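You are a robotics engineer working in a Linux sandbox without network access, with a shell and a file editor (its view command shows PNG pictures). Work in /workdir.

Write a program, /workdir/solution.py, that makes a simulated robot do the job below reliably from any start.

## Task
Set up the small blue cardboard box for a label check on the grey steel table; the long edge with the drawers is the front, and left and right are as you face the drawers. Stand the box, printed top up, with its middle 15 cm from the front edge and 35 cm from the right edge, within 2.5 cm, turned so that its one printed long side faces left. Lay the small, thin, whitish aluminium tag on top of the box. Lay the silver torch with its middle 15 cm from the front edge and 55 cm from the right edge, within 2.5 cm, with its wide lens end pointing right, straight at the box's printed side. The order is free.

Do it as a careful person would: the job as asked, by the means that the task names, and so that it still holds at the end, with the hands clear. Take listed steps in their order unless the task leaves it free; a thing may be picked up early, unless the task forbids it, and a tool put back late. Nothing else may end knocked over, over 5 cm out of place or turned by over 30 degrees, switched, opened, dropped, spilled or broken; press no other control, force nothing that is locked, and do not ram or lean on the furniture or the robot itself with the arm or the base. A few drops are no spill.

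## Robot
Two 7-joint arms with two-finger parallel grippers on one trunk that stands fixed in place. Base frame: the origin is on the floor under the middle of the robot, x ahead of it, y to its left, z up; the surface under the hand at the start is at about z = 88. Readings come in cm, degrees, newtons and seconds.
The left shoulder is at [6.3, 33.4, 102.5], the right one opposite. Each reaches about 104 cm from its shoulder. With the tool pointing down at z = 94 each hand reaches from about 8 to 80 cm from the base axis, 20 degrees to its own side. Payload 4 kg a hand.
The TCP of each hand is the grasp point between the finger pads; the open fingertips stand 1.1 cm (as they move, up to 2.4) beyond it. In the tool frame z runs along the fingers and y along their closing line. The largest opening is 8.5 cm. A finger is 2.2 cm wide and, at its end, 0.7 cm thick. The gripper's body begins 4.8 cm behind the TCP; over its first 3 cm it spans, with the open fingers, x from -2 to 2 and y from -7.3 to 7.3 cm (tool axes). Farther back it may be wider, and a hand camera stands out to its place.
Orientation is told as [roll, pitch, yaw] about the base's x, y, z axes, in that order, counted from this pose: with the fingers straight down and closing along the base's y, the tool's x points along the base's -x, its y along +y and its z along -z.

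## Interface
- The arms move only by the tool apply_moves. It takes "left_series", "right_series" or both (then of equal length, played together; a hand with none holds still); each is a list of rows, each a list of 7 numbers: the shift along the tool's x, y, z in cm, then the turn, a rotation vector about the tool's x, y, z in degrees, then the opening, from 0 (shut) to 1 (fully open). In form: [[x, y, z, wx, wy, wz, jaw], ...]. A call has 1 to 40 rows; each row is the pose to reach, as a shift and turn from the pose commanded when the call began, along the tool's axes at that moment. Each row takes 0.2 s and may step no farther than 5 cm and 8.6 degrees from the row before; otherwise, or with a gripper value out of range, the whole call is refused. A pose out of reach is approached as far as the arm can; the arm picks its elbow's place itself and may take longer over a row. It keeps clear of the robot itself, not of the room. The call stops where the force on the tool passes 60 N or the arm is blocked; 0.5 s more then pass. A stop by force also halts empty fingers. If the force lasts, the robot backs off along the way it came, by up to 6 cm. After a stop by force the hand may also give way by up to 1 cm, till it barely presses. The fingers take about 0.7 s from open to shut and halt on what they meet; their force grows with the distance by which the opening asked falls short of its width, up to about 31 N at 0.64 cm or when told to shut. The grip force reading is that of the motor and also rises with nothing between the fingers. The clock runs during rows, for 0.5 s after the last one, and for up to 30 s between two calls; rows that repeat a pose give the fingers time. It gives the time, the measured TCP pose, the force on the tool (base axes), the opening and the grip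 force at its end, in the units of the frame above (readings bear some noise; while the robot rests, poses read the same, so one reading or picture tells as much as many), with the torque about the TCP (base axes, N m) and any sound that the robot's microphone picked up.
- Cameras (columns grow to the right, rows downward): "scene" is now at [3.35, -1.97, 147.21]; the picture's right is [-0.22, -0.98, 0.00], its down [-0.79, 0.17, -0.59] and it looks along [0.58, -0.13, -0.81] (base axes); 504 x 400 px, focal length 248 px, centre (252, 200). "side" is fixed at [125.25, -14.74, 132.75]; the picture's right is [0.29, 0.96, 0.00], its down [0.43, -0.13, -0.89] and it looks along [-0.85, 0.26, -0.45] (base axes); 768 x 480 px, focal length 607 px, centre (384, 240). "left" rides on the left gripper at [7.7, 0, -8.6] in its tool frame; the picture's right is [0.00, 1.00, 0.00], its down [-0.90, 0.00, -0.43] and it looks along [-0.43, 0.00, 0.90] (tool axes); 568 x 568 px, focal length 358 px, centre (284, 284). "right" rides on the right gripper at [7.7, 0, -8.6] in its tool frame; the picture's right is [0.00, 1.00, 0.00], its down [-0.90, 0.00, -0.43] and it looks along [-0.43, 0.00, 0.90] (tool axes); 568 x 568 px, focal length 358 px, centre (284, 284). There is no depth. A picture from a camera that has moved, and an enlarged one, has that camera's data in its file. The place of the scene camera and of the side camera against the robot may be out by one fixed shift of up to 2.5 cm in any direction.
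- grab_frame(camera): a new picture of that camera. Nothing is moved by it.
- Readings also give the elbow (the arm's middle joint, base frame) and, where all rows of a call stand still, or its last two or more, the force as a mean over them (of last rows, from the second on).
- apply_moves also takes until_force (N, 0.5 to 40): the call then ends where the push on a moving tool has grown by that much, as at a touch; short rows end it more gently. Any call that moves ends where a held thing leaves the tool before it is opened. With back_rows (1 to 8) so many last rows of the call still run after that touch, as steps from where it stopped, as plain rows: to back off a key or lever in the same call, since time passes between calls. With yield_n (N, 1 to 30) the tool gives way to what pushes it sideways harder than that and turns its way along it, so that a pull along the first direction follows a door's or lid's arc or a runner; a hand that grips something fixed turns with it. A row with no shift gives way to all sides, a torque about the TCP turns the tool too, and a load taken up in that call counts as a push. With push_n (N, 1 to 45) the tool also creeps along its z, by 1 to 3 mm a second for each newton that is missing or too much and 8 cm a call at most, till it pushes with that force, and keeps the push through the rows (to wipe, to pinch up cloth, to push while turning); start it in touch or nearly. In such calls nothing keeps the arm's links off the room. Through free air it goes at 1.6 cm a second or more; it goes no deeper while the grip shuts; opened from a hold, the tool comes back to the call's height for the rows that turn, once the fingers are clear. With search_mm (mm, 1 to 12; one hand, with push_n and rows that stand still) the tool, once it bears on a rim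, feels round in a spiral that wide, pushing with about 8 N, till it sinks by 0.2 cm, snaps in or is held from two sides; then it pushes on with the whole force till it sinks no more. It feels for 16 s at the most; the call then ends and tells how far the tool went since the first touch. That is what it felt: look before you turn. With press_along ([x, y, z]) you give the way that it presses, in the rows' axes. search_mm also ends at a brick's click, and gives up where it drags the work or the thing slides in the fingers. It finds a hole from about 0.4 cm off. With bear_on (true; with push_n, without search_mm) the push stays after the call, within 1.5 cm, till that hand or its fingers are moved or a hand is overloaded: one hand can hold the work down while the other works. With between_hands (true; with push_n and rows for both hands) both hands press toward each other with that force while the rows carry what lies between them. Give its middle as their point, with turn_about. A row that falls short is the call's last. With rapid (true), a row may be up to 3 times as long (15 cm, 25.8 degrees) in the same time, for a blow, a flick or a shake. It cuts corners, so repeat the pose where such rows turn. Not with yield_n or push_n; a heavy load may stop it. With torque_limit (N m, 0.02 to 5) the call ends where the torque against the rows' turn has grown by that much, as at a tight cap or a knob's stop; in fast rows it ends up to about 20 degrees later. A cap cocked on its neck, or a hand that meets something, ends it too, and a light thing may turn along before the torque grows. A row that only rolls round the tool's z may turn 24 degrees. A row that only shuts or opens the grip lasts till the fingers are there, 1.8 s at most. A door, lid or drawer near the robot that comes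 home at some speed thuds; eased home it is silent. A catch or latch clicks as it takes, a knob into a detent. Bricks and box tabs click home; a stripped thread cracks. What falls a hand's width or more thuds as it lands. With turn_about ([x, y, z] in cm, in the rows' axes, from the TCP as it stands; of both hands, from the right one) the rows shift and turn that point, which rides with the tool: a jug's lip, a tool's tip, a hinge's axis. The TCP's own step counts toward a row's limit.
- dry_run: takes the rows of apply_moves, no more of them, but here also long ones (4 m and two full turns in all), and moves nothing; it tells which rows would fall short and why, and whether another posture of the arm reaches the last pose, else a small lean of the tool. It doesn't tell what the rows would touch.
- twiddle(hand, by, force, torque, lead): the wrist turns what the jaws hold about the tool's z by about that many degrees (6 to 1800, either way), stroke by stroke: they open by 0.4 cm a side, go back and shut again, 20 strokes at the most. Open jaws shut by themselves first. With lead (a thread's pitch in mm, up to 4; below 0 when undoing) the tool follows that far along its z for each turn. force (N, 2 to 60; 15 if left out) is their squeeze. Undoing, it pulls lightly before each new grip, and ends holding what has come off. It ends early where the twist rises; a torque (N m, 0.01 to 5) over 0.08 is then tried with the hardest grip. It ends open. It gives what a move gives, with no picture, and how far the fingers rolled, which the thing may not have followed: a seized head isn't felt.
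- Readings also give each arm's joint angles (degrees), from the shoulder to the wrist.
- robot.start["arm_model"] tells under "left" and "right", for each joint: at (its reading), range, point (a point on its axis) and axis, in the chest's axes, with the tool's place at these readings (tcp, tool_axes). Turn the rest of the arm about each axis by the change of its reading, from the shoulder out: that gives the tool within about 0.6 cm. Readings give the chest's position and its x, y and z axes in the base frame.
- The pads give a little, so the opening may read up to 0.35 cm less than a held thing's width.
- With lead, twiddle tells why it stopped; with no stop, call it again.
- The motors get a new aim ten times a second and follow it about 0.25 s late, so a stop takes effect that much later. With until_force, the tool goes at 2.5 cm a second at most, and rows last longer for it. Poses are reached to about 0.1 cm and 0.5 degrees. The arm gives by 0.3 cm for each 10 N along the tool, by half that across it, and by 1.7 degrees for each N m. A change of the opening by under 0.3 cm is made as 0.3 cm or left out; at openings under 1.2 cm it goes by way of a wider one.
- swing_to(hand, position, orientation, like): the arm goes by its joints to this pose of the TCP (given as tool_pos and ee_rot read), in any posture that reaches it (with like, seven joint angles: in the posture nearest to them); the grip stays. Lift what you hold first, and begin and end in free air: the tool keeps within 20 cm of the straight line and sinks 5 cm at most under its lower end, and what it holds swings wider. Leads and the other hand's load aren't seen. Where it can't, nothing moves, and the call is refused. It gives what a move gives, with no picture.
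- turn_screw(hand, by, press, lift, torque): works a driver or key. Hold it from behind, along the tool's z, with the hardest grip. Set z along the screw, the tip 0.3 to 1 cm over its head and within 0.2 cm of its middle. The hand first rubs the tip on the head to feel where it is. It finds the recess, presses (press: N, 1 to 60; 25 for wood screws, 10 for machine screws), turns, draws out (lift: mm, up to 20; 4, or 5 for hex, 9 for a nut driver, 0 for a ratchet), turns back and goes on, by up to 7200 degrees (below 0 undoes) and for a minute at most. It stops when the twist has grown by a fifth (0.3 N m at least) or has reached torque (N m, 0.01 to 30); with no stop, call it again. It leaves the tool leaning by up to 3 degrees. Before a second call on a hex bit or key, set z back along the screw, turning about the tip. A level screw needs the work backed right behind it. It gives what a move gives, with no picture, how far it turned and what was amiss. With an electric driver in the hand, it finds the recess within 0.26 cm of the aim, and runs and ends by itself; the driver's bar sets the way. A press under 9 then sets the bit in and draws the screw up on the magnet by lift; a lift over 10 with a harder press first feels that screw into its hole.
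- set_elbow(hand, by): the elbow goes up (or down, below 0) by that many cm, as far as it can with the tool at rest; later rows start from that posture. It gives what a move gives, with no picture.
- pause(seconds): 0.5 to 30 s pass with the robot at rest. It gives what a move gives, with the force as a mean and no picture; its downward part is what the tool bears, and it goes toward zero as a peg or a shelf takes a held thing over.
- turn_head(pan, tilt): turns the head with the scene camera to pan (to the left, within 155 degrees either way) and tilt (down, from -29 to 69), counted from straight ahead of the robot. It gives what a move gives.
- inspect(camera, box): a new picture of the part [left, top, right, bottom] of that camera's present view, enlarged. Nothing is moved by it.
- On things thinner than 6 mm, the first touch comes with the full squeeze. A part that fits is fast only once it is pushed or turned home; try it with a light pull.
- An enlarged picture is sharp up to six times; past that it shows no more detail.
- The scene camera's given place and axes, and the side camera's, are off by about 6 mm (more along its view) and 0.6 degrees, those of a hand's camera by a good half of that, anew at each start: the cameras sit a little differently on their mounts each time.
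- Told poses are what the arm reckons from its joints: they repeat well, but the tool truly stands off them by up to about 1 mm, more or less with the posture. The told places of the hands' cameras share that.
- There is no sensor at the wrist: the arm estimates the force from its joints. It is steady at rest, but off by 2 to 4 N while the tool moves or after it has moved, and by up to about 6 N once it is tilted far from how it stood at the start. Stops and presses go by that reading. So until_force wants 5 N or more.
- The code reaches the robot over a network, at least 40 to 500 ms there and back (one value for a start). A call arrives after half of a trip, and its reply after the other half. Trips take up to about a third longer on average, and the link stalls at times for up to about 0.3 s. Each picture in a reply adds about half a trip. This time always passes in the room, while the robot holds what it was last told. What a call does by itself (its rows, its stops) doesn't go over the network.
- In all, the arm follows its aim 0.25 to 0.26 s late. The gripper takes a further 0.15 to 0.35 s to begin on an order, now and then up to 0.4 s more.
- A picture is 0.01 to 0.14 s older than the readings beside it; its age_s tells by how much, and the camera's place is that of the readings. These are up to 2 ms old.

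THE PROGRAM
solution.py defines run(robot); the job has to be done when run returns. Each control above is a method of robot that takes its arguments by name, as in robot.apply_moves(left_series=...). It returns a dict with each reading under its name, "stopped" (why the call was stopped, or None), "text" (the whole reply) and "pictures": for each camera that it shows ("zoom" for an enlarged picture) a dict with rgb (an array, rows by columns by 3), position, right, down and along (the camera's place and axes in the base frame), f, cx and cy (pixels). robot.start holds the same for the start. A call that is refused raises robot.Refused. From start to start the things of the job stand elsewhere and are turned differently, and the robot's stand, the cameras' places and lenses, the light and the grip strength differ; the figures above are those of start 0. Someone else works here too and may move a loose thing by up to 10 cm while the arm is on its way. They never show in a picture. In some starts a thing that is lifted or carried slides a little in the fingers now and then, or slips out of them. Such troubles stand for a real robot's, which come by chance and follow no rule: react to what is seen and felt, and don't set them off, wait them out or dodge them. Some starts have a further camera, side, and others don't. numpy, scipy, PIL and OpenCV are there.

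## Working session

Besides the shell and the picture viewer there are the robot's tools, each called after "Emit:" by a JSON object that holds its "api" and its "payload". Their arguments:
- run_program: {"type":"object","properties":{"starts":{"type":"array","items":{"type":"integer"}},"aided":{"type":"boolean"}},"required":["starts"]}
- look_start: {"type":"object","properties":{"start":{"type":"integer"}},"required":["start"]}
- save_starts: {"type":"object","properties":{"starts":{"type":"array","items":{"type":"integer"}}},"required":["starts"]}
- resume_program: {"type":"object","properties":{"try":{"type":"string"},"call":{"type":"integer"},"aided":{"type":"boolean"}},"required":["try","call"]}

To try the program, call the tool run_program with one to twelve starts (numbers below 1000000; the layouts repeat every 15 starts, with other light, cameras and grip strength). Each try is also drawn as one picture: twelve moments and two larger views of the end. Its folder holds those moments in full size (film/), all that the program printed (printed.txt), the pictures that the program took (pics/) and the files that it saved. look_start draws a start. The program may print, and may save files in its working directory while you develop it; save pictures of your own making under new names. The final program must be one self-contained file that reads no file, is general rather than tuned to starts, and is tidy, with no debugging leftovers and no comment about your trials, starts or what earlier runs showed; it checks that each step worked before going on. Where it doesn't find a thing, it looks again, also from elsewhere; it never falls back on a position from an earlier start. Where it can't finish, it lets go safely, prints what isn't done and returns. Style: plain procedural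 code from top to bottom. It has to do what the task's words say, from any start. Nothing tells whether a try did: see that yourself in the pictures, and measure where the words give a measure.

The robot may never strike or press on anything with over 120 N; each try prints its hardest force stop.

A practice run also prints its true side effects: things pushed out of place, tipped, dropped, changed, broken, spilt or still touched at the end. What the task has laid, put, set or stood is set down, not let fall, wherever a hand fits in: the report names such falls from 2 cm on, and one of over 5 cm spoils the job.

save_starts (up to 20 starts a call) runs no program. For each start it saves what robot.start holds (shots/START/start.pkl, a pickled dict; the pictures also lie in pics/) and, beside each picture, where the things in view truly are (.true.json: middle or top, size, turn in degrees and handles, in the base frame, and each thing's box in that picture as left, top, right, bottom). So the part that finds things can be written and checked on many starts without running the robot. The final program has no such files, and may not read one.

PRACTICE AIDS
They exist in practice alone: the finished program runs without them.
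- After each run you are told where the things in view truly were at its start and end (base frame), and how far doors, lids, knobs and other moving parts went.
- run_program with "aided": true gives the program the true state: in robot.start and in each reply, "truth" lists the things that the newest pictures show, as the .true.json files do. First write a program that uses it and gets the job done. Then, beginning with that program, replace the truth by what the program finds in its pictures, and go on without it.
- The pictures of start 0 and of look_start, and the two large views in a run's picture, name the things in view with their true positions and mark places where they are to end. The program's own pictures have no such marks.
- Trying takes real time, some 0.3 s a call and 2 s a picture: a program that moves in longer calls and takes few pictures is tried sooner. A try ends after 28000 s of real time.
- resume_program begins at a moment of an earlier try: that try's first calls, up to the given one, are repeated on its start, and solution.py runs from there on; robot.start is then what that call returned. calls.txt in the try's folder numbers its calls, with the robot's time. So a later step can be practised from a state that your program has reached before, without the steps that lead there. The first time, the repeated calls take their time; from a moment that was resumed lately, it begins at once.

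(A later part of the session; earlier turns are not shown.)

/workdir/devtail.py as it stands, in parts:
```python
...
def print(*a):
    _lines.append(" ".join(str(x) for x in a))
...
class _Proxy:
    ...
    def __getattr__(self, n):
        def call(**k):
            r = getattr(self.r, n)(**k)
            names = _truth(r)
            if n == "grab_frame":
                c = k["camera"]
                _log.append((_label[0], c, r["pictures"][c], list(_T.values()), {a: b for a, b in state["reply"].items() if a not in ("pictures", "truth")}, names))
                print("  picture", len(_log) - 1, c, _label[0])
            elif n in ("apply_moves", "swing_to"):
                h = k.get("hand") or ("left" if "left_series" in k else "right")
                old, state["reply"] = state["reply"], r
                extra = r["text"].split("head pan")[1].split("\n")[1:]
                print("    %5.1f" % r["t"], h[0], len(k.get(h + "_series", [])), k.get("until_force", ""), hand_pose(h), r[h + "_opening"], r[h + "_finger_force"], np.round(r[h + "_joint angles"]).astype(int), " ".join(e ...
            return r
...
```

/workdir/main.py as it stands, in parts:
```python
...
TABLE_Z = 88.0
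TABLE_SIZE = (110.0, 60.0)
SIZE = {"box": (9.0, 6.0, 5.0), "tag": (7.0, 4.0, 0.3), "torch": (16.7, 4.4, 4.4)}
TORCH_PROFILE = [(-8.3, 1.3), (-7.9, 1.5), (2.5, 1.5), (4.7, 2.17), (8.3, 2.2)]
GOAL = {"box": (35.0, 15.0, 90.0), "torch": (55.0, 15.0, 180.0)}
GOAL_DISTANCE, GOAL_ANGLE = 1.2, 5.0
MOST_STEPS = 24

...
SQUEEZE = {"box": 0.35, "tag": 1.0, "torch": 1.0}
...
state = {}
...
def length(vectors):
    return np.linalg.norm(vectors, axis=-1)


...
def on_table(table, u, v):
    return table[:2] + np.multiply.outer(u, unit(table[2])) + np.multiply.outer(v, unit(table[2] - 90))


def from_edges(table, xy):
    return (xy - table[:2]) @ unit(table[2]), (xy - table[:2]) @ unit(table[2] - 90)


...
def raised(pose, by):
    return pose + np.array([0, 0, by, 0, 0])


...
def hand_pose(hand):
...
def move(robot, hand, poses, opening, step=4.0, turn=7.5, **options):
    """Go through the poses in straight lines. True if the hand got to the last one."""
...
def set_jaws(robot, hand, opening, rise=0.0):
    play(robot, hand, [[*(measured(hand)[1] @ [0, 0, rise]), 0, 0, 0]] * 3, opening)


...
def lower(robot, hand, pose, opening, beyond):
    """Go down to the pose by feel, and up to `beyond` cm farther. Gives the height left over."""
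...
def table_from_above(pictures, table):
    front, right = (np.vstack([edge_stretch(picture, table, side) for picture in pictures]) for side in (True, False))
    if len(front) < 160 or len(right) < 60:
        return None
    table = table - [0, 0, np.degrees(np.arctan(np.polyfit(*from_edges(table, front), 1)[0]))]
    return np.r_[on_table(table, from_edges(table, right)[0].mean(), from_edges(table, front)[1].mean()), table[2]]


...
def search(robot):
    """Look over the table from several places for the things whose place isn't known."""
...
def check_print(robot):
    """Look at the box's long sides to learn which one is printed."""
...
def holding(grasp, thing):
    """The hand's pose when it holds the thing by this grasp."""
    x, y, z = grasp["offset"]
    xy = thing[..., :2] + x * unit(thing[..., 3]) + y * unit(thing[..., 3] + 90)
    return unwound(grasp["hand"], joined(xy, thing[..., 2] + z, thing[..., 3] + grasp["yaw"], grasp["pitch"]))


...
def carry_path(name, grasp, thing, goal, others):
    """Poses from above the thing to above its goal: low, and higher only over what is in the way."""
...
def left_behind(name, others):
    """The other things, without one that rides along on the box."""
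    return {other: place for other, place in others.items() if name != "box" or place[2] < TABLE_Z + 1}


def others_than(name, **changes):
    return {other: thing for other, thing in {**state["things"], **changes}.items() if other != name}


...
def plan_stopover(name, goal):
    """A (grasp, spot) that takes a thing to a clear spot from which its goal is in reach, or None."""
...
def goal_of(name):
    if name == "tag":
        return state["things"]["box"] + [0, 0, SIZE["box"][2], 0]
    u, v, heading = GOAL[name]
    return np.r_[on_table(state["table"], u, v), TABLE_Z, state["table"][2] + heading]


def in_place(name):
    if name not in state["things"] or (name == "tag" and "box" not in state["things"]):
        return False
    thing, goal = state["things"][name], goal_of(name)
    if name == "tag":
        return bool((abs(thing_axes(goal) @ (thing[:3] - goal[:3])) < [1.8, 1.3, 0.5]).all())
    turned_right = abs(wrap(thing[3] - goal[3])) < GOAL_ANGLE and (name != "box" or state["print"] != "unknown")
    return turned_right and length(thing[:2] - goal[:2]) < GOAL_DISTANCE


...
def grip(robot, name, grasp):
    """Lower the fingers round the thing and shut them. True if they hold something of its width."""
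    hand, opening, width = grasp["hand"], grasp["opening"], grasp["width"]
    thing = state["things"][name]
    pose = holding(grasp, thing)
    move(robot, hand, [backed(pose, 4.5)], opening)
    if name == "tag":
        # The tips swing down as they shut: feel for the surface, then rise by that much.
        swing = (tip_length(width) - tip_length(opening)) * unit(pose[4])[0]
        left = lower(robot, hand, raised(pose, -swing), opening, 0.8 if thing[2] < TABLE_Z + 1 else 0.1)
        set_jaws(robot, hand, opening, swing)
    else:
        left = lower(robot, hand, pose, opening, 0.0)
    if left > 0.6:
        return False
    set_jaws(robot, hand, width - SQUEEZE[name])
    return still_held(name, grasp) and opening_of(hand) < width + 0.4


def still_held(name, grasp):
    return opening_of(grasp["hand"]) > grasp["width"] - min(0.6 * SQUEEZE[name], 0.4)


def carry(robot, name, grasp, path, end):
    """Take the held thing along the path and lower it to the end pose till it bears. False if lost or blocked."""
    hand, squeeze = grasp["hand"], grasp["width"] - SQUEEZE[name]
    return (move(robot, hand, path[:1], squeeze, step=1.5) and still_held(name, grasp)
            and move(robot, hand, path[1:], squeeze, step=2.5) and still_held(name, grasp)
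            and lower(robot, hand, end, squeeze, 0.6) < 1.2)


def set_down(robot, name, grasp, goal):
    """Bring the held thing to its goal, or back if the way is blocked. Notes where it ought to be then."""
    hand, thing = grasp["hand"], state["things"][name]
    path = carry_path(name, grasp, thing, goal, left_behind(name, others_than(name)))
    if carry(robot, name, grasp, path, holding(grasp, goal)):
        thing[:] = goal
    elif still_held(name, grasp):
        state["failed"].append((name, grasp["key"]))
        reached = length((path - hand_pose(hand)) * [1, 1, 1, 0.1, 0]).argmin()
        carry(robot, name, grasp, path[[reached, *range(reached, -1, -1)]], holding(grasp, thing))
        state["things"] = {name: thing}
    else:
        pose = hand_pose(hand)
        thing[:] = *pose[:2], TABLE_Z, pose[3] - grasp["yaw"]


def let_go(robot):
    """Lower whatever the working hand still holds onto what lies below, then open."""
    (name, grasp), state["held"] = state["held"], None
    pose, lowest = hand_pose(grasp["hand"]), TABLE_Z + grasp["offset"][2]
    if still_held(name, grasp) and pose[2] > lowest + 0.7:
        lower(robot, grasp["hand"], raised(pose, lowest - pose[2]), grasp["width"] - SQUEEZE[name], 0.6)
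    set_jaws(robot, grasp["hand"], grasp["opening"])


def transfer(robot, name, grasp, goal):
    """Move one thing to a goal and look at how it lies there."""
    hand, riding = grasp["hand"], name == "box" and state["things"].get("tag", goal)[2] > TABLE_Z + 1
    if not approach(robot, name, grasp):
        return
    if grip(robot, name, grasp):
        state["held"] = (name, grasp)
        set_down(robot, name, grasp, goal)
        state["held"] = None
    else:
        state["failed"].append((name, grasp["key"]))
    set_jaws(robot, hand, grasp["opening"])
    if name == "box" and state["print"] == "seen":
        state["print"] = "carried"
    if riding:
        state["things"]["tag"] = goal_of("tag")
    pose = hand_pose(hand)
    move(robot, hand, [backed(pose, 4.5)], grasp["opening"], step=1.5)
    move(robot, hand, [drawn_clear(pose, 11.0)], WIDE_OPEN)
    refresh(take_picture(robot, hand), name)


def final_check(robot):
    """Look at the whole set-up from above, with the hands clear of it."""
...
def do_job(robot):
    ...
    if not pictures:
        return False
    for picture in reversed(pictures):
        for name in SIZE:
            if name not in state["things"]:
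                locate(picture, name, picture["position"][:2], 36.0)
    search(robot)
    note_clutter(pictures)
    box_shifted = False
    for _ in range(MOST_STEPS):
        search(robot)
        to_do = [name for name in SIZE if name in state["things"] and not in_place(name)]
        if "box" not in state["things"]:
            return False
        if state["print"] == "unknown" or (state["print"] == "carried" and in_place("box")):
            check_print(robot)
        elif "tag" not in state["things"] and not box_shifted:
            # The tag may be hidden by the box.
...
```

Emit:
{"api": "run_program", "payload": {"starts": [6,1,3,4,5], "aided": true}}

```text
start 6: the program ran to its end; ended at 134 s after 73 calls; force stops 0; side effects: none; picture: runs/006_start6/film.png
truly, at the start (base frame, cm): parts box middle [32.9, 18.8, 90.5], turned 90.0 degrees; marking out table middle [55.0, 50.0, 44.0], turned -90.0 degrees; aluminium plate middle [37.8, 39.2, 88.1], turned 158.0 degrees; torch middle [42.0, 59.5, 90.2], turned 0.0 degrees; sanding block middle [52.0, 9.8, 89.5], turned -10.0 degrees; ink pad middle [70.0, 50.0, 88.8], turned -90.0 degrees; felt dauber middle [55.0, 78.0, 89.9], turned -80.0 degrees; funnel middle [72.0, 29.8, 94.2], turned -90.0 degrees; piston balance pan middle [73.0, 10.8, 94.3], slid to 0.0 (shut -0.1, open 0.4); piston balance middle [72.0, 10.8, 90.7], turned -90.0 degrees; marking out table drills drawer middle [39.4, 25.7, 74.2], slid to 0.0 (shut 0.0, open 28.8); marking out table vee blocks drawer middle [39.4, 74.2, 74.2], slid to 0.0 (shut 0.0, open 28.8)
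truly, at the end (base frame, cm): parts box middle [40.6, 31.0, 90.5], turned -179.0 degrees; marking out table middle [55.0, 50.0, 44.0], turned -90.0 degrees; aluminium plate middle [41.4, 30.2, 93.1], turned -179.0 degrees; torch middle [39.9, 50.0, 90.2], turned -90.0 degrees; sanding block middle [52.0, 9.8, 89.5], turned -10.0 degrees; funnel middle [72.0, 29.8, 94.2], turned -90.0 degrees; ink pad middle [70.0, 50.0, 88.8], turned -90.0 degrees; marking out table drills drawer middle [39.4, 25.7, 74.2], slid to 0.0 (shut 0.0, open 28.8)
truly, parts that move: piston balance pan slides from -1 (shut) to 4 (open) mm: 0 at the start, 0 to 0 on the way, 0 at the end; marking out table drills drawer slides from 0 (shut) to 288 (open) mm: 0 at the start, 0 to 0 on the way, 0 at the end; marking out table vee blocks drawer slides from 0 (shut) to 288 (open) mm: 0 at the start, 0 to 0 on the way, 0 at the end; marking out table bolts drawer slides from 0 (shut) to 288 (open) mm: 0 at the start, 0 to 0 on the way, 0 at the end; marking out table pastes drawer slides from 0 (shut) to 288 (open) mm: 0 at the start, 0 to 0 on the way, 0 at the end
Done: the box, the tag and the torch are in place.
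box tag grip! tag torch | slips 0

start 1: the program ran to its end; ended at 187 s after 90 calls; force stops 0; side effects: none; picture: runs/006_start1/film.png
truly, at the start (base frame, cm): parts box middle [62.2, -1.5, 90.5], turned 45.0 degrees; marking out table middle [84.9, -7.1, 44.0], turned -135.0 degrees; aluminium plate middle [65.9, 6.4, 88.1], turned -80.0 degrees; torch middle [84.9, 9.9, 90.2], turned -45.0 degrees; sanding block middle [53.7, -33.9, 89.5], turned -55.0 degrees; marking out table drills drawer middle [56.6, -13.1, 74.2], slid to 0.0 (shut 0.0, open 28.8)
truly, at the end (base frame, cm): parts box middle [60.7, -10.8, 90.5], turned 136.0 degrees; marking out table middle [84.9, -7.1, 44.0], turned -135.0 degrees; aluminium plate middle [60.6, -10.4, 93.1], turned -45.0 degrees; torch middle [74.7, 3.6, 90.2], turned -134.0 degrees; sanding block middle [53.7, -33.9, 89.5], turned -55.0 degrees; marking out table drills drawer middle [56.6, -13.1, 74.2], slid to 0.0 (shut 0.0, open 28.8)
truly, parts that move: marking out table drills drawer slides from 0 (shut) to 288 (open) mm: 0 at the start, 0 to 0 on the way, 0 at the end; piston balance pan slides from -1 (shut) to 4 (open) mm: 0 at the start, 0 to 0 on the way, 0 at the end; marking out table bolts drawer slides from 0 (shut) to 288 (open) mm: 0 at the start, 0 to 0 on the way, 0 at the end; marking out table vee blocks drawer slides from 0 (shut) to 288 (open) mm: 0 at the start, 0 to 0 on the way, 0 at the end; marking out table pastes drawer slides from 0 (shut) to 288 (open) mm: 0 at the start, 0 to 0 on the way, 0 at the end
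Done: the box, the tag and the torch are in place.
box tag torch approach! torch torch | slips 0

start 3: the program ran to its end; ended at 145 s after 79 calls; force stops 0; side effects: none; picture: runs/006_start3/film.png
truly, at the start (base frame, cm): parts box middle [43.8, -12.5, 90.5], turned 45.0 degrees; marking out table middle [77.8, -7.1, 44.0], turned -135.0 degrees; aluminium plate middle [54.6, 3.5, 88.1], turned -178.0 degrees; torch middle [74.9, 4.7, 90.2], turned -45.0 degrees; sanding block middle [45.3, -35.3, 89.5], turned -55.0 degrees; piston balance pan middle [60.9, -49.4, 94.3], slid to 0.0 (shut -0.1, open 0.4); piston balance middle [60.2, -48.7, 90.7], turned -135.0 degrees; marking out table drills drawer middle [49.6, -13.2, 74.2], slid to 0.0 (shut 0.0, open 28.8); funnel middle [73.6, -35.3, 94.2], turned -135.0 degrees
truly, at the end (base frame, cm): parts box middle [53.6, -10.5, 90.5], turned 135.0 degrees; marking out table middle [77.8, -7.1, 44.0], turned -135.0 degrees; aluminium plate middle [53.8, -10.7, 93.1], turned 136.0 degrees; torch middle [67.5, 2.9, 90.2], turned -135.0 degrees; sanding block middle [45.3, -35.3, 89.5], turned -55.0 degrees; marking out table drills drawer middle [49.6, -13.2, 74.2], slid to 0.0 (shut 0.0, open 28.8)
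truly, parts that move: piston balance pan slides from -1 (shut) to 4 (open) mm: 0 at the start, 0 to 0 on the way, 0 at the end; marking out table drills drawer slides from 0 (shut) to 288 (open) mm: 0 at the start, 0 to 0 on the way, 0 at the end; marking out table bolts drawer slides from 0 (shut) to 288 (open) mm: 0 at the start, 0 to 0 on the way, 0 at the end; marking out table vee blocks drawer slides from 0 (shut) to 288 (open) mm: 0 at the start, 0 to 0 on the way, 0 at the end; marking out table pastes drawer slides from 0 (shut) to 288 (open) mm: 0 at the start, 0 to 0 on the way, 0 at the end
Done: the box, the tag and the torch are in place.
box tag torch torch | slips 0

start 4: the program ran to its end; ended at 202 s after 111 calls; force stops 0; side effects: none; picture: runs/006_start4/film.png
truly, at the start (base frame, cm): parts box middle [42.9, -18.4, 90.5], turned 45.0 degrees; marking out table middle [84.9, -7.1, 44.0], turned -135.0 degrees; aluminium plate middle [66.7, 7.3, 88.1], turned 84.0 degrees; torch middle [83.5, 9.0, 90.2], turned -45.0 degrees; sanding block middle [49.6, -35.5, 89.5], turned -55.0 degrees; piston balance pan middle [65.2, -49.6, 94.3], slid to 0.0 (shut -0.1, open 0.4); piston balance middle [64.5, -48.9, 90.7], turned -135.0 degrees; marking out table drills drawer middle [56.6, -13.1, 74.2], slid to 0.0 (shut 0.0, open 28.8)
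truly, at the end (base frame, cm): parts box middle [60.4, -10.3, 90.5], turned 134.0 degrees; marking out table middle [84.9, -7.1, 44.0], turned -135.0 degrees; aluminium plate middle [60.3, -9.9, 93.1], turned 133.0 degrees; torch middle [74.7, 3.8, 90.2], turned -131.0 degrees; sanding block middle [49.6, -35.5, 89.5], turned -55.0 degrees; marking out table drills drawer middle [56.6, -13.1, 74.2], slid to 0.0 (shut 0.0, open 28.8)
truly, parts that move: piston balance pan slides from -1 (shut) to 4 (open) mm: 0 at the start, 0 to 0 on the way, 0 at the end; marking out table drills drawer slides from 0 (shut) to 288 (open) mm: 0 at the start, 0 to 0 on the way, 0 at the end; marking out table bolts drawer slides from 0 (shut) to 288 (open) mm: 0 at the start, 0 to 0 on the way, 0 at the end; marking out table vee blocks drawer slides from 0 (shut) to 288 (open) mm: 0 at the start, 0 to 0 on the way, 0 at the end; marking out table pastes drawer slides from 0 (shut) to 288 (open) mm: 0 at the start, 0 to 0 on the way, 0 at the end
Done: the box, the tag and the torch are in place.
box carry! carry! box tag torch carry! torch torch carry! | slips 2

start 5: the program ran to its end; ended at 144 s after 79 calls; force stops 0; side effects: none; picture: runs/006_start5/film.png
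truly, at the start (base frame, cm): parts box middle [49.9, -15.3, 90.5], turned 45.0 degrees; marking out table middle [81.3, -10.6, 44.0], turned -135.0 degrees; aluminium plate middle [70.1, 0.5, 88.1], turned 48.0 degrees; torch middle [79.8, 5.1, 90.2], turned -45.0 degrees; sanding block middle [50.5, -37.2, 89.5], turned -55.0 degrees
truly, at the end (base frame, cm): parts box middle [57.2, -13.8, 90.5], turned 135.0 degrees; marking out table middle [81.3, -10.6, 44.0], turned -135.0 degrees; aluminium plate middle [57.5, -13.9, 93.1], turned -44.0 degrees; torch middle [71.2, 0.1, 90.2], turned -135.0 degrees; sanding block middle [50.5, -37.2, 89.5], turned -55.0 degrees; marking out table drills drawer middle [53.1, -16.7, 74.2], slid to 0.0 (shut 0.0, open 28.8)
truly, parts that move: piston balance pan slides from -1 (shut) to 4 (open) mm: 0 at the start, 0 to 0 on the way, 0 at the end; marking out table drills drawer slides from 0 (shut) to 288 (open) mm: 0 at the start, 0 to 0 on the way, 0 at the end; marking out table bolts drawer slides from 0 (shut) to 288 (open) mm: 0 at the start, 0 to 0 on the way, 0 at the end; marking out table vee blocks drawer slides from 0 (shut) to 288 (open) mm: 0 at the start, 0 to 0 on the way, 0 at the end; marking out table pastes drawer slides from 0 (shut) to 288 (open) mm: 0 at the start, 0 to 0 on the way, 0 at the end
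Done: the box, the tag and the torch are in place.
box tag torch torch | slips 0
```

```bash
cd /workdir && ls runs/006_start4 && echo ---6 && grep -B16 -A12 'grip FAILED' runs/006_start6/log.txt | cut -c1-200; echo ---4; awk '/^TRANSFER box/{c++} c==1' runs/006_start4/log.txt | cut -c1-220 | tail -n +7; echo; awk '/^TRANSFER torch/{c++} c==1||c==3' runs/006_start4/log.txt | cut -c1-220 | grep -v picture
```

```text
calls.txt
film
film.png
log.pkl
log.txt
pics
printed.txt
solution.py
---6
  plan_step tag -> ('tag', 'left 90 0.0 8.5 90.0', 0, array([34.25, 15.75, 93.  , 90.51])) (0.4s)
TRANSFER tag
     61.7 l 3  [ 37.89  38.44 100.05 247.9   -0.1 ] 8.47 0.1 [-12   6  -3 110   0  65 -58] 
  picture 8 left tag
  find_shape tag score 0.95 share 1.00 [42.67 12.76 88.   68.01] ERR [-0.08  0.62  0.  ] 0.2 tilt 0 (0.3s)
  find_shape tag score 0.00 share 0.00   (0.1s)
     63.4 l 3  [ 37.7   38.59  94.58 248.6    0.1 ] 8.47 0.1 [-12   9  -2 117   1  54 -59] 
  picture 9 left tag
  find_shape tag score 0.94 share 1.00 [42.57 12.76 88.   67.26] ERR [-0.11  0.71  0.  ] -0.5 tilt 0 (0.3s)
  find_shape tag score 0.00 share 0.00   (0.1s)
  approach OK (0.9s)
     64.7 l 1  [ 37.63  38.57  94.17 247.6    0.1 ] 8.47 0.1 [-12  10  -3 117   1  53 -58] 
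     67.7 l 12 6 [ 37.62  38.44  89.54 247.3   -0.2 ] 8.47 0.1 [-12  14  -2 122   0  44 -58] 
     70.2 l 13 5 [ 37.7   38.44  89.08 247.3    0.  ] 8.53 0.2 [-12  15  -2 122   1  43 -58] stop 10 (left hand): touch
     71.4 l 3  [ 37.68  38.46  89.61 247.3   -0.  ] 8.47 0.0 [-12  14  -2 122   1  44 -58] 
     73.0 l 3  [ 38.    38.4   90.14 247.3    0.4 ] 5.88 8.9 [-11  14  -2 121   1  45 -59] 
  grip FAILED (0.0s)
     75.6 l 3  [ 38.01  38.46  90.22 247.3    0.4 ] 8.47 0.2 [-11  14  -2 120   2  46 -60] 
     77.0 l 4  [ 37.6   38.51  94.08 247.3    0.1 ] 8.53 0.1 [-12   9  -2 118   0  52 -57] 
     78.0 l 2  [ 37.98  38.43 101.21 247.4    0.4 ] 8.47 0.0 [-11   5  -2 108   0  67 -58] 
  picture 10 left tag
  find_shape tag score 0.95 share 1.00 [42.82 12.51 88.   67.26] ERR [-0.05  0.68  0.  ] -0.5 tilt 0 (0.3s)
  find_shape tag score 0.00 share 0.00   (0.1s)
  plan_step tag -> ('tag', 'left 0 0.0 5.8 0.0', 0, array([34.25, 15.75, 93.  , 90.51])) (0.4s)
TRANSFER tag
     81.9 l 12  [ 37.38  38.71 100.03 157.2    0.1 ] 8.53 0.0 [-17   5  -6 110   0  65  33] 
  picture 11 left tag
  find_shape tag score 0.95 share 1.00 [43.72 12.12 88.   67.26] ERR [ 0.66 -0.    0.  ] -0.5 tilt 0 (0.3s)
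  find_shape tag score 0.26 share 0.44 [ 30.24  16.38  93.   -90.24] ERR [-8.39 10.86  5.  ] 22.0 tilt 0 (0.1s)
---4
  find_shape box score 1.01 share 1.00 [17.06  8.27 88.    0.05] ERR [ 0.21 -0.13  0.  ] 0.0 tilt 0 (0.5s)
  approach OK (1.1s)
     37.1 r 1  [ 43.15 -18.46  95.64 224.9    0.  ] 8.51 0.0 [ 29  18  10 103  -4  60  27] 
     40.1 r 12 6 [ 43.08 -18.38  91.06 224.8   -0.1 ] 8.51 0.1 [ 28  21   9 108  -4  52  28] 
     42.4 r 3  [ 43.07 -18.37  91.08 225.3   -0.1 ] 5.97 9.0 [ 28  21   9 108  -4  52  28] 
  grip OK (0.0s)
     43.4 r 2  [ 43.15 -18.36  93.13 224.8   -0.1 ] 5.97 8.4 [ 28  20   9 106  -4  55  27] 
     48.0 r 20  [ 60.68 -10.43  93.14 315.    -0.2 ] 5.97 9.7 [ 17  44 -12  63   8  74 107] 
     49.1 r 4 6 [ 60.66 -10.4   93.12 314.9   -0.1 ] 6.0 9.8 [ 17  44 -12  63   8  74 107] stop 3 (right hand): touch
     50.7 r 4 9 [ 60.65 -10.42  92.67 314.7   -0.1 ] 5.97 9.2 [ 17  44 -12  63   8  73 107] stop 4 (right hand): touch
  carry FAILED (0.0s)
     51.5 r 1  [ 60.57 -10.45  93.19 315.3    0.5 ] 5.97 9.0 [ 17  44 -12  62   8  74 108] 
     56.2 r 21  [ 43.06 -18.38  93.06 225.    -0.3 ] 5.97 9.6 [ 28  20   8 106  -2  55  26] 
     57.6 r 4 6 [ 43.2  -18.28  92.49 225.     0.1 ] 5.97 9.4 [ 27  20   7 106  -3  54  27] stop 4 (right hand): touch
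     58.9 r 3 9 [ 43.15 -18.36  92.37 225.     0.3 ] 5.97 9.6 [ 27  20   7 107  -3  53  27] stop 3 (right hand): touch
  carry FAILED (0.0s)
     60.5 r 3  [ 43.09 -18.31  92.38 225.     0.1 ] 8.51 0.0 [ 27  20   7 106  -3  54  27] 
     61.9 r 4  [ 43.09 -18.35  96.92 225.     0.2 ] 8.51 0.0 [ 27  17   7 102  -3  62  26] 
     63.0 r 2  [ 43.04 -18.23 103.46 225.     0.1 ] 8.51 0.0 [27 13  7 94 -1 73 25] 
  picture 6 right box
  find_shape box score 0.96 share 1.00 [12.89  8.34 88.    1.55] ERR [0.35 0.   0.  ] 0.5 tilt 0 (0.5s)
     66.7 r 8  [ 38.09 -44.97 119.87 225.    -0.1 ] 8.51 0.0 [  0   4  24  74  -2 102  68] 
     69.6 l 11  [ 58.21   8.77 116.91 135.06  24.7 ] 8.51 0.0 [ 10  21 -14  64  -4  73  23] 
  picture 7 left start
  find_shape tag score 0.92 share 1.00 [51.77  6.69 88.   39.8 ] ERR [-0.02  0.11  0.  ] 0.8 tilt 0 (0.7s)
  find_shape tag score 0.00 share 0.00   (0.1s)
  find_shape torch score 0.83 share 1.00 [ 64.54  16.96  88.   -88.45] ERR [-0.46 -0.41  0.  ] 1.5 tilt 0 (1.0s)
  plan_step box -> ('box', 'left 0 0.0 8.5 0.0', 10, array([35., 15., 88., 90.])) (0.2s)

TRANSFER torch
    131.4 l 8  [ 77.74  14.02  99.9  136.43  24.9 ] 8.47 0.2 [  3  50 -18  44   1  66  32] 
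  find_shape torch score 0.90 share 1.00 [ 64.89  16.78  88.   -89.2 ] ERR [-0.64 -0.05  0.  ] 0.8 tilt 0 (0.8s)
    133.6 l 3  [ 79.32  12.91  95.38 136.07  24.9 ] 5.79 0.1 [  4  54 -17  44   2  61  32] 
  find_shape torch score 0.86 share 1.00 [ 64.76  16.65  88.   -89.2 ] ERR [-0.77 -0.18  0.  ] 0.8 tilt 0 (0.9s)
  approach OK (1.8s)
    135.4 l 1  [ 79.33  12.93  95.05 135.56  25.1 ] 5.79 0.0 [  4  55 -18  44   1  61  33] 
    138.4 l 12 6 [ 80.64  11.5   90.93 135.56  25.1 ] 5.79 0.1 [  5  59 -17  43   2  58  32] 
    140.0 l 3  [ 80.63  11.52  90.95 135.56  25.1 ] 3.0 28.4 [  5  59 -17  43   2  58  32] 
  grip OK (0.0s)
    141.1 l 2  [ 80.65  11.57  92.91 135.56  24.9 ] 3.0 28.4 [  5  58 -17  40   2  61  32] 
    143.2 l 7  [ 73.57   8.96  93.3  106.    25.3 ] 1.99 0.1 [  1  56 -28  47   2  66  60] stop 5 (left hand): the held thing left the tool
  carry FAILED (0.0s)
    144.9 l 3  [ 73.59   8.96  93.29 106.    25.3 ] 5.79 0.2 [  1  56 -28  47   2  66  60] 
    146.3 l 4  [ 73.12  10.78  97.43 105.96  25.5 ] 5.79 0.0 [ -1  54 -28  44   1  72  60] 
    147.8 l 2  [ 72.22  13.55 103.1  106.03  25.1 ] 8.47 0.1 [ -2  51 -28  40   0  80  60] 
  find_shape torch score 0.90 share 1.00 [ 58.16  14.48  88.   -88.45] ERR [-0.61  0.1   0.  ] -0.5 tilt 0 (0.7s)
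  plan_step torch -> ('torch', 'left 0 -2.5 5.8 180.0', 15, array([  52.,   11.,   88., -135.])) (0.7s)
TRANSFER torch
    176.6 l 13  [ 37.96  44.85 119.99  90.     0.  ] 8.51 0.0 [-39   6 -21  73   2 102 108] 
    181.2 r 16  [ 69.6    2.15 100.11 269.96  24.8 ] 8.51 0.1 [ 19  59   0  24 -23  89  70] 
  find_shape torch score 0.89 share 1.00 [  51.96   11.21   88.   -134.95] ERR [-0.32  0.02  0.  ] 1.0 tilt 0 (0.7s)
    183.2 r 3  [ 69.83   4.12  95.41 270.1   25.1 ] 5.83 0.1 [ 20  61   0  28 -23  82  71] 
  find_shape torch score 0.82 share 0.74 [  51.92   11.25   88.   -134.2 ] ERR [-0.27  0.02  0.  ] 1.8 tilt 0 (0.8s)
  find_shape torch score 0.82 share 0.74 [  51.92   11.25   88.   -134.2 ] ERR [-0.27  0.02  0.  ] 1.8 tilt 0 (0.3s)
  approach OK (1.9s)
    186.0 r 1  [ 69.97   4.29  94.86 270.6   25.2 ] 5.83 0.1 [ 20  62   0  27 -23  82  71] 
    188.8 r 11 6 [ 69.87   6.16  90.86 270.98  24.8 ] 5.83 0.0 [ 22  64  -1  29 -23  78  72] 
    190.8 r 3  [ 69.87   6.15  90.91 270.98  24.9 ] 2.96 27.3 [ 22  64  -1  29 -23  78  72] 
  grip OK (0.0s)
    191.9 r 2  [ 69.95   6.07  92.78 270.58  25.  ] 2.96 26.4 [ 22  64  -1  26 -23  81  70] 
    194.6 r 9  [ 75.85   5.27  93.54 226.9   25.6 ] 1.52 0.8 [ 29  58  13  38 -24  62  30] stop 9 (right hand): the held thing left the tool
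  carry FAILED (0.0s)
    196.0 r 3  [ 75.85   5.26  93.32 226.9   25.5 ] 5.76 0.0 [ 29  58  13  38 -24  62  30] 
    197.4 r 4  [ 74.56   3.77  97.35 226.8   25.5 ] 5.76 0.1 [ 28  54  13  40 -23  64  30] 
    198.4 r 2  [ 72.59   1.86 103.23 227.34  25.3 ] 8.51 0.1 [ 28  48  13  41 -22  70  30] 
  find_shape torch score 0.90 share 1.00 [  55.3    14.84   88.   -176.2 ] ERR [-0.26 -0.03  0.  ] -0.2 tilt 0 (0.7s)
FINAL_CHECK final
    201.9 r 9  [ 50.27  -2.75 113.25 164.85  38.3 ] 8.51 0.1 [ 97  27  69  84   4  60 -53] 
  find_shape box score 0.86 share 1.00 [35.08 15.11 88.   89.3 ] ERR [-0.35 -0.12  0.  ] 0.2 tilt 0 (0.4s)
  find_shape tag score 0.25 share 1.00 [53.73 11.57 88.   -1.45] ERR [  3.47 -18.45  -5.  ] -89.5 tilt 0 (0.3s)
  find_shape tag score 0.96 share 1.00 [35.38 14.7  93.   88.55] ERR [-0.29 -0.21  0.  ] 0.5 tilt 0 (0.2s)
  find_shape torch score 0.72 share 1.00 [  55.42   14.95   88.   -175.45] ERR [-0.37  0.09  0.  ] 0.5 tilt 0 (0.7s)
Done: the box, the tag and the torch are in place.
believed box [35.08 15.11 88.   89.3 ]
believed tag [35.38 14.7  93.   88.55]
believed torch [  55.42   14.95   88.   -175.45]
```

```bash
cd /workdir && ls runs/006_start4/film runs/006_start4/pics | head -40; sed -n 14,26p runs/006_start4/calls.txt | cut -c1-200
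```

```text
runs/006_start4/film:
00_0s.png
01_17s.png
02_33s.png
03_56s.png
04_70s.png
05_88s.png
06_99s.png
07_120s.png
08_134s.png
09_160s.png
10_181s.png
11_202s.png

runs/006_start4/pics:
000_left.json
000_left.png
000_right.json
000_right.png
000_scene.json
000_scene.png
000_side.json
000_side.png
004_scene.json
004_scene.png
006_right.json
006_right.png
010_left.json
010_left.png
014_right.json
014_right.png
016_right.json
016_right.png
019_right.json
019_right.png
038_right.json
038_right.png
042_left.json
042_left.png
045_left.json
14 34.9 s apply_moves
15 35.0 s grab_frame
16 37.1 s apply_moves
17 40.1 s apply_moves
18 42.4 s apply_moves
19 43.4 s apply_moves
20 48.0 s apply_moves
21 49.1 s apply_moves
22 50.7 s apply_moves
23 51.5 s apply_moves
24 56.2 s apply_moves
25 57.6 s apply_moves
26 58.9 s apply_moves
```

View /workdir/runs/006_start4/film.png

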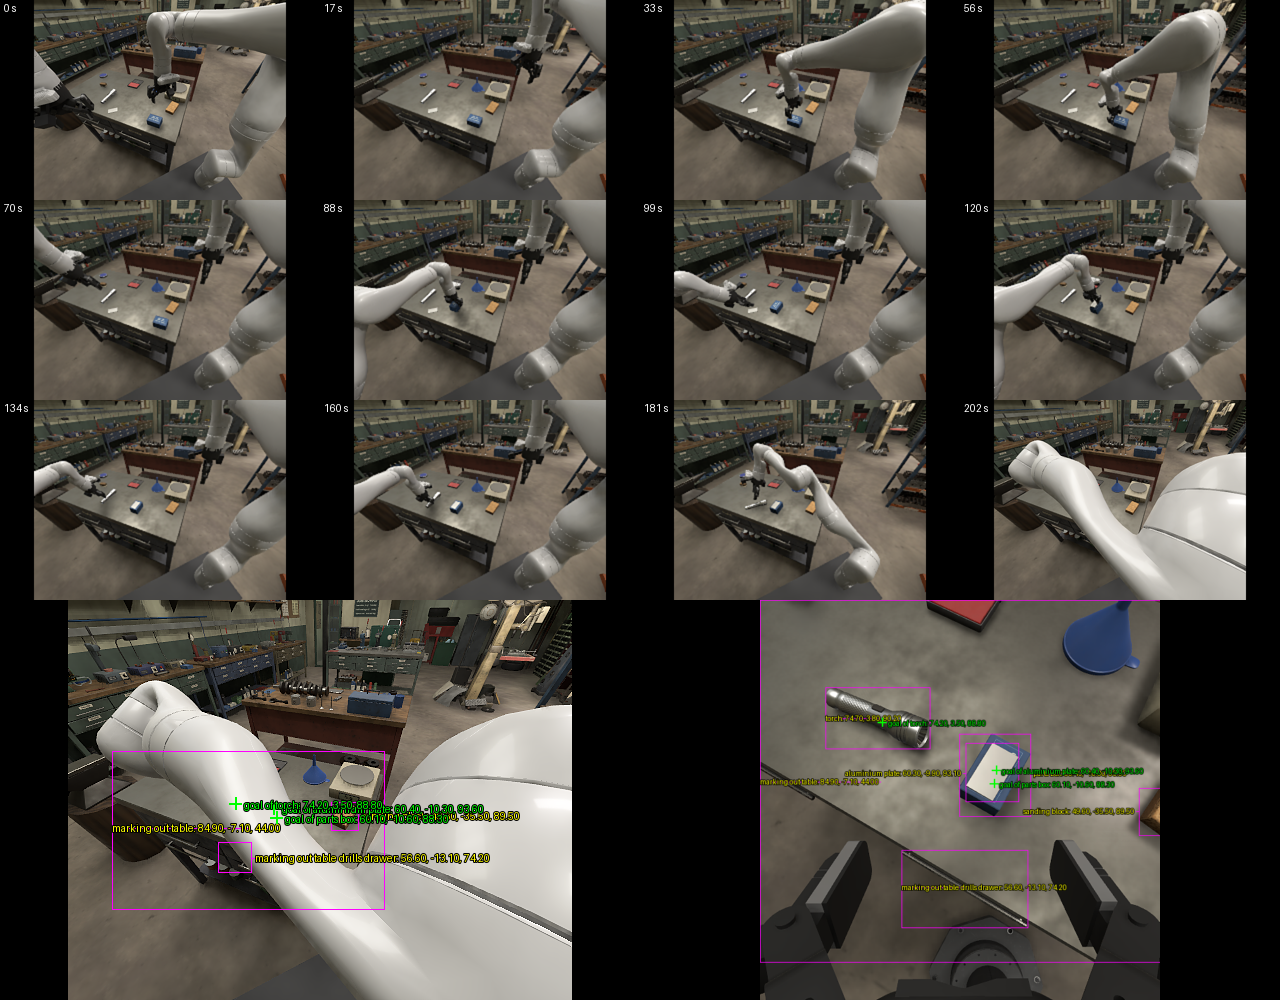

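```bash
cd /workdir && cat > solution.py <<'E'
def run(robot):
    for cam in ("right","side"):
        r=robot.grab_frame(camera=cam)
    print([ (t["name"],t["centre"],t["tilt"],t["yaw"],t["foot_top_z"]) for t in r["truth"] if "box" in t["name"]])
    print(robot.start["right_ft_force"],robot.start["right_moment"],robot.start["right_tool_pos"])
    for k in range(4):
        r=robot.apply_moves(right_series=[[0,0,0.4*i,0,0,0,5.65/8.5] for i in range(1,3)],until_force=6)
        print(r["right_ft_force"],r["right_moment"],r["right_tool_pos"],r["stopped"])
        r=robot.grab_frame(camera="right")
        print([ (t["name"],t["centre"],t["tilt"],t["yaw"],t["foot_top_z"]) for t in r["truth"] if "box" in t["name"]])
E
```

```text
(no output)
```

Emit:
{"api": "resume_program", "payload": {"try": "006_start4", "call": 20, "aided": true}}

```text
start 4: the program ran to its end; ended at 53 s after 10 calls; force stops 0; side effects: parts box s2 is still touched; picture: runs/007_start4/film.png
truly, at the start (base frame, cm): parts box middle [42.9, -18.4, 90.5], turned 45.0 degrees; marking out table middle [84.9, -7.1, 44.0], turned -135.0 degrees; aluminium plate middle [66.7, 7.3, 88.1], turned 84.0 degrees; torch middle [83.5, 9.0, 90.2], turned -45.0 degrees; sanding block middle [49.6, -35.5, 89.5], turned -55.0 degrees; piston balance pan middle [65.2, -49.6, 94.3], slid to 0.0 (shut -0.1, open 0.4); piston balance middle [64.5, -48.9, 90.7], turned -135.0 degrees; marking out table drills drawer middle [56.6, -13.1, 74.2], slid to 0.0 (shut 0.0, open 28.8)
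truly, at the end (base frame, cm): parts box middle [63.7, -13.6, 90.5], turned 133.0 degrees; marking out table middle [84.9, -7.1, 44.0], turned -135.0 degrees; aluminium plate middle [66.7, 7.3, 88.1], turned 84.0 degrees; torch middle [83.5, 9.0, 90.2], turned -45.0 degrees; marking out table drills drawer middle [56.6, -13.1, 74.2], slid to 0.0 (shut 0.0, open 28.8); sanding block middle [49.6, -35.5, 89.5], turned -55.0 degrees; funnel middle [77.9, -35.5, 94.2], turned -135.0 degrees; marking out table bolts drawer middle [56.6, -13.1, 62.7], slid to 0.0 (shut 0.0, open 28.8); ink pad middle [95.4, -17.6, 88.8], turned -135.0 degrees; piston balance middle [64.5, -48.9, 90.7], turned -135.0 degrees; piston balance pan middle [65.2, -49.6, 94.3], slid to 0.0 (shut -0.1, open 0.4)
truly, parts that move: piston balance pan slides from -1 (shut) to 4 (open) mm: 0 at the start, 0 to 0 on the way, 0 at the end; marking out table drills drawer slides from 0 (shut) to 288 (open) mm: 0 at the start, 0 to 0 on the way, 0 at the end; marking out table bolts drawer slides from 0 (shut) to 288 (open) mm: 0 at the start, 0 to 0 on the way, 0 at the end
[('parts box', [63.7, -13.7, 90.5], 0, 133.0, [88.0, 93.0])]
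[0.1, -1.7, 0.4] [-0.01, 0.03, -0.06] [60.68, -10.43, 93.13]
[-0.6, -2.0, 0.3] [0.23, -0.09, -0.19] [60.65, -10.4, 93.1] stopped in row 2 (right hand): the force on the tool changed by as much as was asked; the commanded pose now lies on the row's line, as far along as the tool got
[('parts box', [63.7, -13.6, 90.5], 0, 133.0, [88.0, 93.0])]
[-1.4, -2.1, 0.3] [0.22, -0.2, -0.17] [60.64, -10.4, 93.09] stopped in row 2 (right hand): the force on the tool changed by as much as was asked; the commanded pose now lies on the row's line, as far along as the tool got
[('parts box', [63.7, -13.6, 90.5], 0, 133.0, [88.0, 93.0])]
[-1.4, -3.0, 0.2] [0.24, -0.24, -0.05] [60.65, -10.39, 93.05] stopped in row 2 (right hand): the force on the tool changed by as much as was asked; the commanded pose now lies on the row's line, as far along as the tool got
[('parts box', [63.7, -13.6, 90.5], 0, 133.0, [88.0, 93.0])]
[-1.9, -1.6, 0.2] [-0.05, -0.35, 0.03] [60.65, -10.39, 93.02] stopped in row 2 (right hand): the force on the tool changed by as much as was asked; the commanded pose now lies on the row's line, as far along as the tool got
[('parts box', [63.7, -13.6, 90.5], 0, 133.0, [88.0, 93.0])]
```

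```bash
cd /workdir && grep -h table_from_above runs/005*/printed.txt runs/006*/log.txt | cut -c1-120; python - <<'E'
s=open('main.py').read()
def rep(old,new):
    global s
    assert s.count(old)==1,(s.count(old),old)
    s=s.replace(old,new)
def between(a,b,new):
    global s
    i=s.index(a); j=s.index(b,i); s=s[:i]+new+s[j:]
rep('GOAL_DISTANCE, GOAL_ANGLE = 1.2, 5.0\n','STRICT, LENIENT = (1.0, 3.0), (1.7, 6.0)    # distance and angle: just after setting down, and later\n')
rep('TABLE_SIZE = (110.0, 60.0)\n','TABLE_SIZE = (110.0, 60.0)\nTABLE_BEVEL = 0.3\n')
rep('''    return np.r_[on_table(table, from_edges(table, right)[0].mean(), from_edges(table, front)[1].mean()), table[2]]
''','''    u, v = from_edges(table, right)[0].mean(), from_edges(table, front)[1].mean()
    return np.r_[on_table(table, u - TABLE_BEVEL, v - TABLE_BEVEL), table[2]]
''')
rep('def in_place(name):','def in_place(name, tolerance=LENIENT):')
rep('< GOAL_ANGLE and','< tolerance[1] and'); rep('< GOAL_DISTANCE','< tolerance[0]')
rep('''        # The tips swing down as they shut: feel for the surface, then rise by that much.
''','''        # The tips swing down as they shut: feel for the surface, then rise so that they just skim it.
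''')
rep('set_jaws(robot, hand, opening, swing)','set_jaws(robot, hand, opening, 0.4 * swing)')
between('def carry(','def transfer(','''def carry(robot, name, grasp, path):
    """Take the held thing along the path. False if it was lost or blocked."""
    hand, squeeze = grasp["hand"], grasp["width"] - SQUEEZE[name]
    return (move(robot, hand, path[:1], squeeze, step=1.5) and still_held(name, grasp)
            and move(robot, hand, path[1:], squeeze, step=2.5) and still_held(name, grasp))


def set_down(robot, name, grasp, pose):
    """Lower the held thing to the pose till it bears; on to the table if nothing is there to bear it."""
    squeeze, lowest = grasp["width"] - SQUEEZE[name], TABLE_Z + grasp["offset"][2]
    if lower(robot, grasp["hand"], pose, squeeze, 0.6) < -0.45 and pose[2] > lowest + 1:
        lower(robot, grasp["hand"], raised(pose, lowest - pose[2]), squeeze, 0.6)


def deliver(robot, name, grasp, goal):
    """Bring the held thing to its goal, or back if the way is blocked. Notes where to look for it then."""
    hand, thing = grasp["hand"], state["things"][name]
    path = carry_path(name, grasp, thing, goal, left_behind(name, others_than(name)))
    if carry(robot, name, grasp, path):
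        thing[:] = goal
    elif still_held(name, grasp):
        state["failed"].append((name, grasp["key"]))
        reached = length((path - hand_pose(hand)) * [1, 1, 1, 0.1, 0]).argmin()
        carry(robot, name, grasp, path[[reached, *range(reached, -1, -1)]])
        state["things"] = {name: thing}
    if still_held(name, grasp):
        set_down(robot, name, grasp, holding(grasp, thing))
    else:
        pose = hand_pose(hand)
        thing[:] = *pose[:2], TABLE_Z, pose[3] - grasp["yaw"]


def let_go(robot, name, grasp):
    """Lower what the hand still holds onto whatever lies below, then open."""
    if still_held(name, grasp):
        set_down(robot, name, grasp, hand_pose(grasp["hand"]))
    set_jaws(robot, grasp["hand"], grasp["opening"])


''')
rep('        set_down(robot, name, grasp, goal)\n        state["held"] = None','        deliver(robot, name, grasp, goal)\n        state["held"] = None')
rep('        let_go(robot)\n','        let_go(robot, *state["held"])\n')
between('    box_shifted = False\n','def run(','''    box_shifted, just_moved = False, None
    for count in range(MOST_STEPS):
        search(robot)
        if "box" not in state["things"]:
            return False
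        to_do = [name for name in SIZE if name in state["things"]
                 and not in_place(name, STRICT if name == just_moved and count < MOST_STEPS / 2 else LENIENT)]
        just_moved = None
        if state["print"] == "unknown" or (state["print"] == "carried" and "box" not in to_do):
            check_print(robot)
        elif "tag" not in state["things"] and not box_shifted:
            # The tag may be hidden by the box.
            box_shifted = True
            plan = plan_stopover("box", goal_of("box"))
            if plan:
                transfer(robot, "box", *plan)
        elif to_do:
            step = next(filter(None, map(plan_step, to_do)), None)
            if not step:
                return False
            just_moved = step[0]
            transfer(robot, *step)
        elif final_check(robot):
            return True
    return False


''')
open('main.py','w').write(s)
t=open('devtail.py').read()
t=t.replace('''r[h + "_finger_force"], np''','''r[h + "_finger_force"], "Fz", r[h + "_ft_force"][2], np''')
open('devtail.py','w').write(t)
E
cat main.py devtail.py > solution.py && python -c "import solution"; grep -h print_contrast runs/006*/log.txt | awk '{printf "%s:%.3f ", $3,$4}'; for d in runs/006*; do grep -c 'picture .* start' $d/log.txt; done
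```

```text
  table_from_above [ 28.61 -21.48  44.84] ERR at goals [-0.03  0.53] [-0.03  0.59] (2.1s)
  table_from_above [25.05 -4.12 90.24] ERR at goals [ 0.94 -0.09] [ 0.94 -0.18] (1.8s)
  table_from_above [ 25.19 -24.87  44.95] ERR at goals [0.2  0.38] [0.2  0.39] (1.5s)
  table_from_above [ 18.45 -24.77  44.94] ERR at goals [0.52 0.56] [0.52 0.59] (1.5s)
  table_from_above [ 25.23 -24.55  44.95] ERR at goals [0.45 0.18] [0.45 0.19] (1.4s)
  table_from_above [ 22.04 -28.19  45.26] ERR at goals [0.73 0.38] [0.73 0.29] (1.5s)
  table_from_above [25.05 -4.12 90.24] ERR at goals [ 0.94 -0.09] [ 0.94 -0.17] (1.5s)
1:0.143 1:0.144 1:0.187 1:0.186 1:0.155 1:0.135 1:0.187 1:0.181 1:0.204 1:0.197 5
3
4
3
3
```

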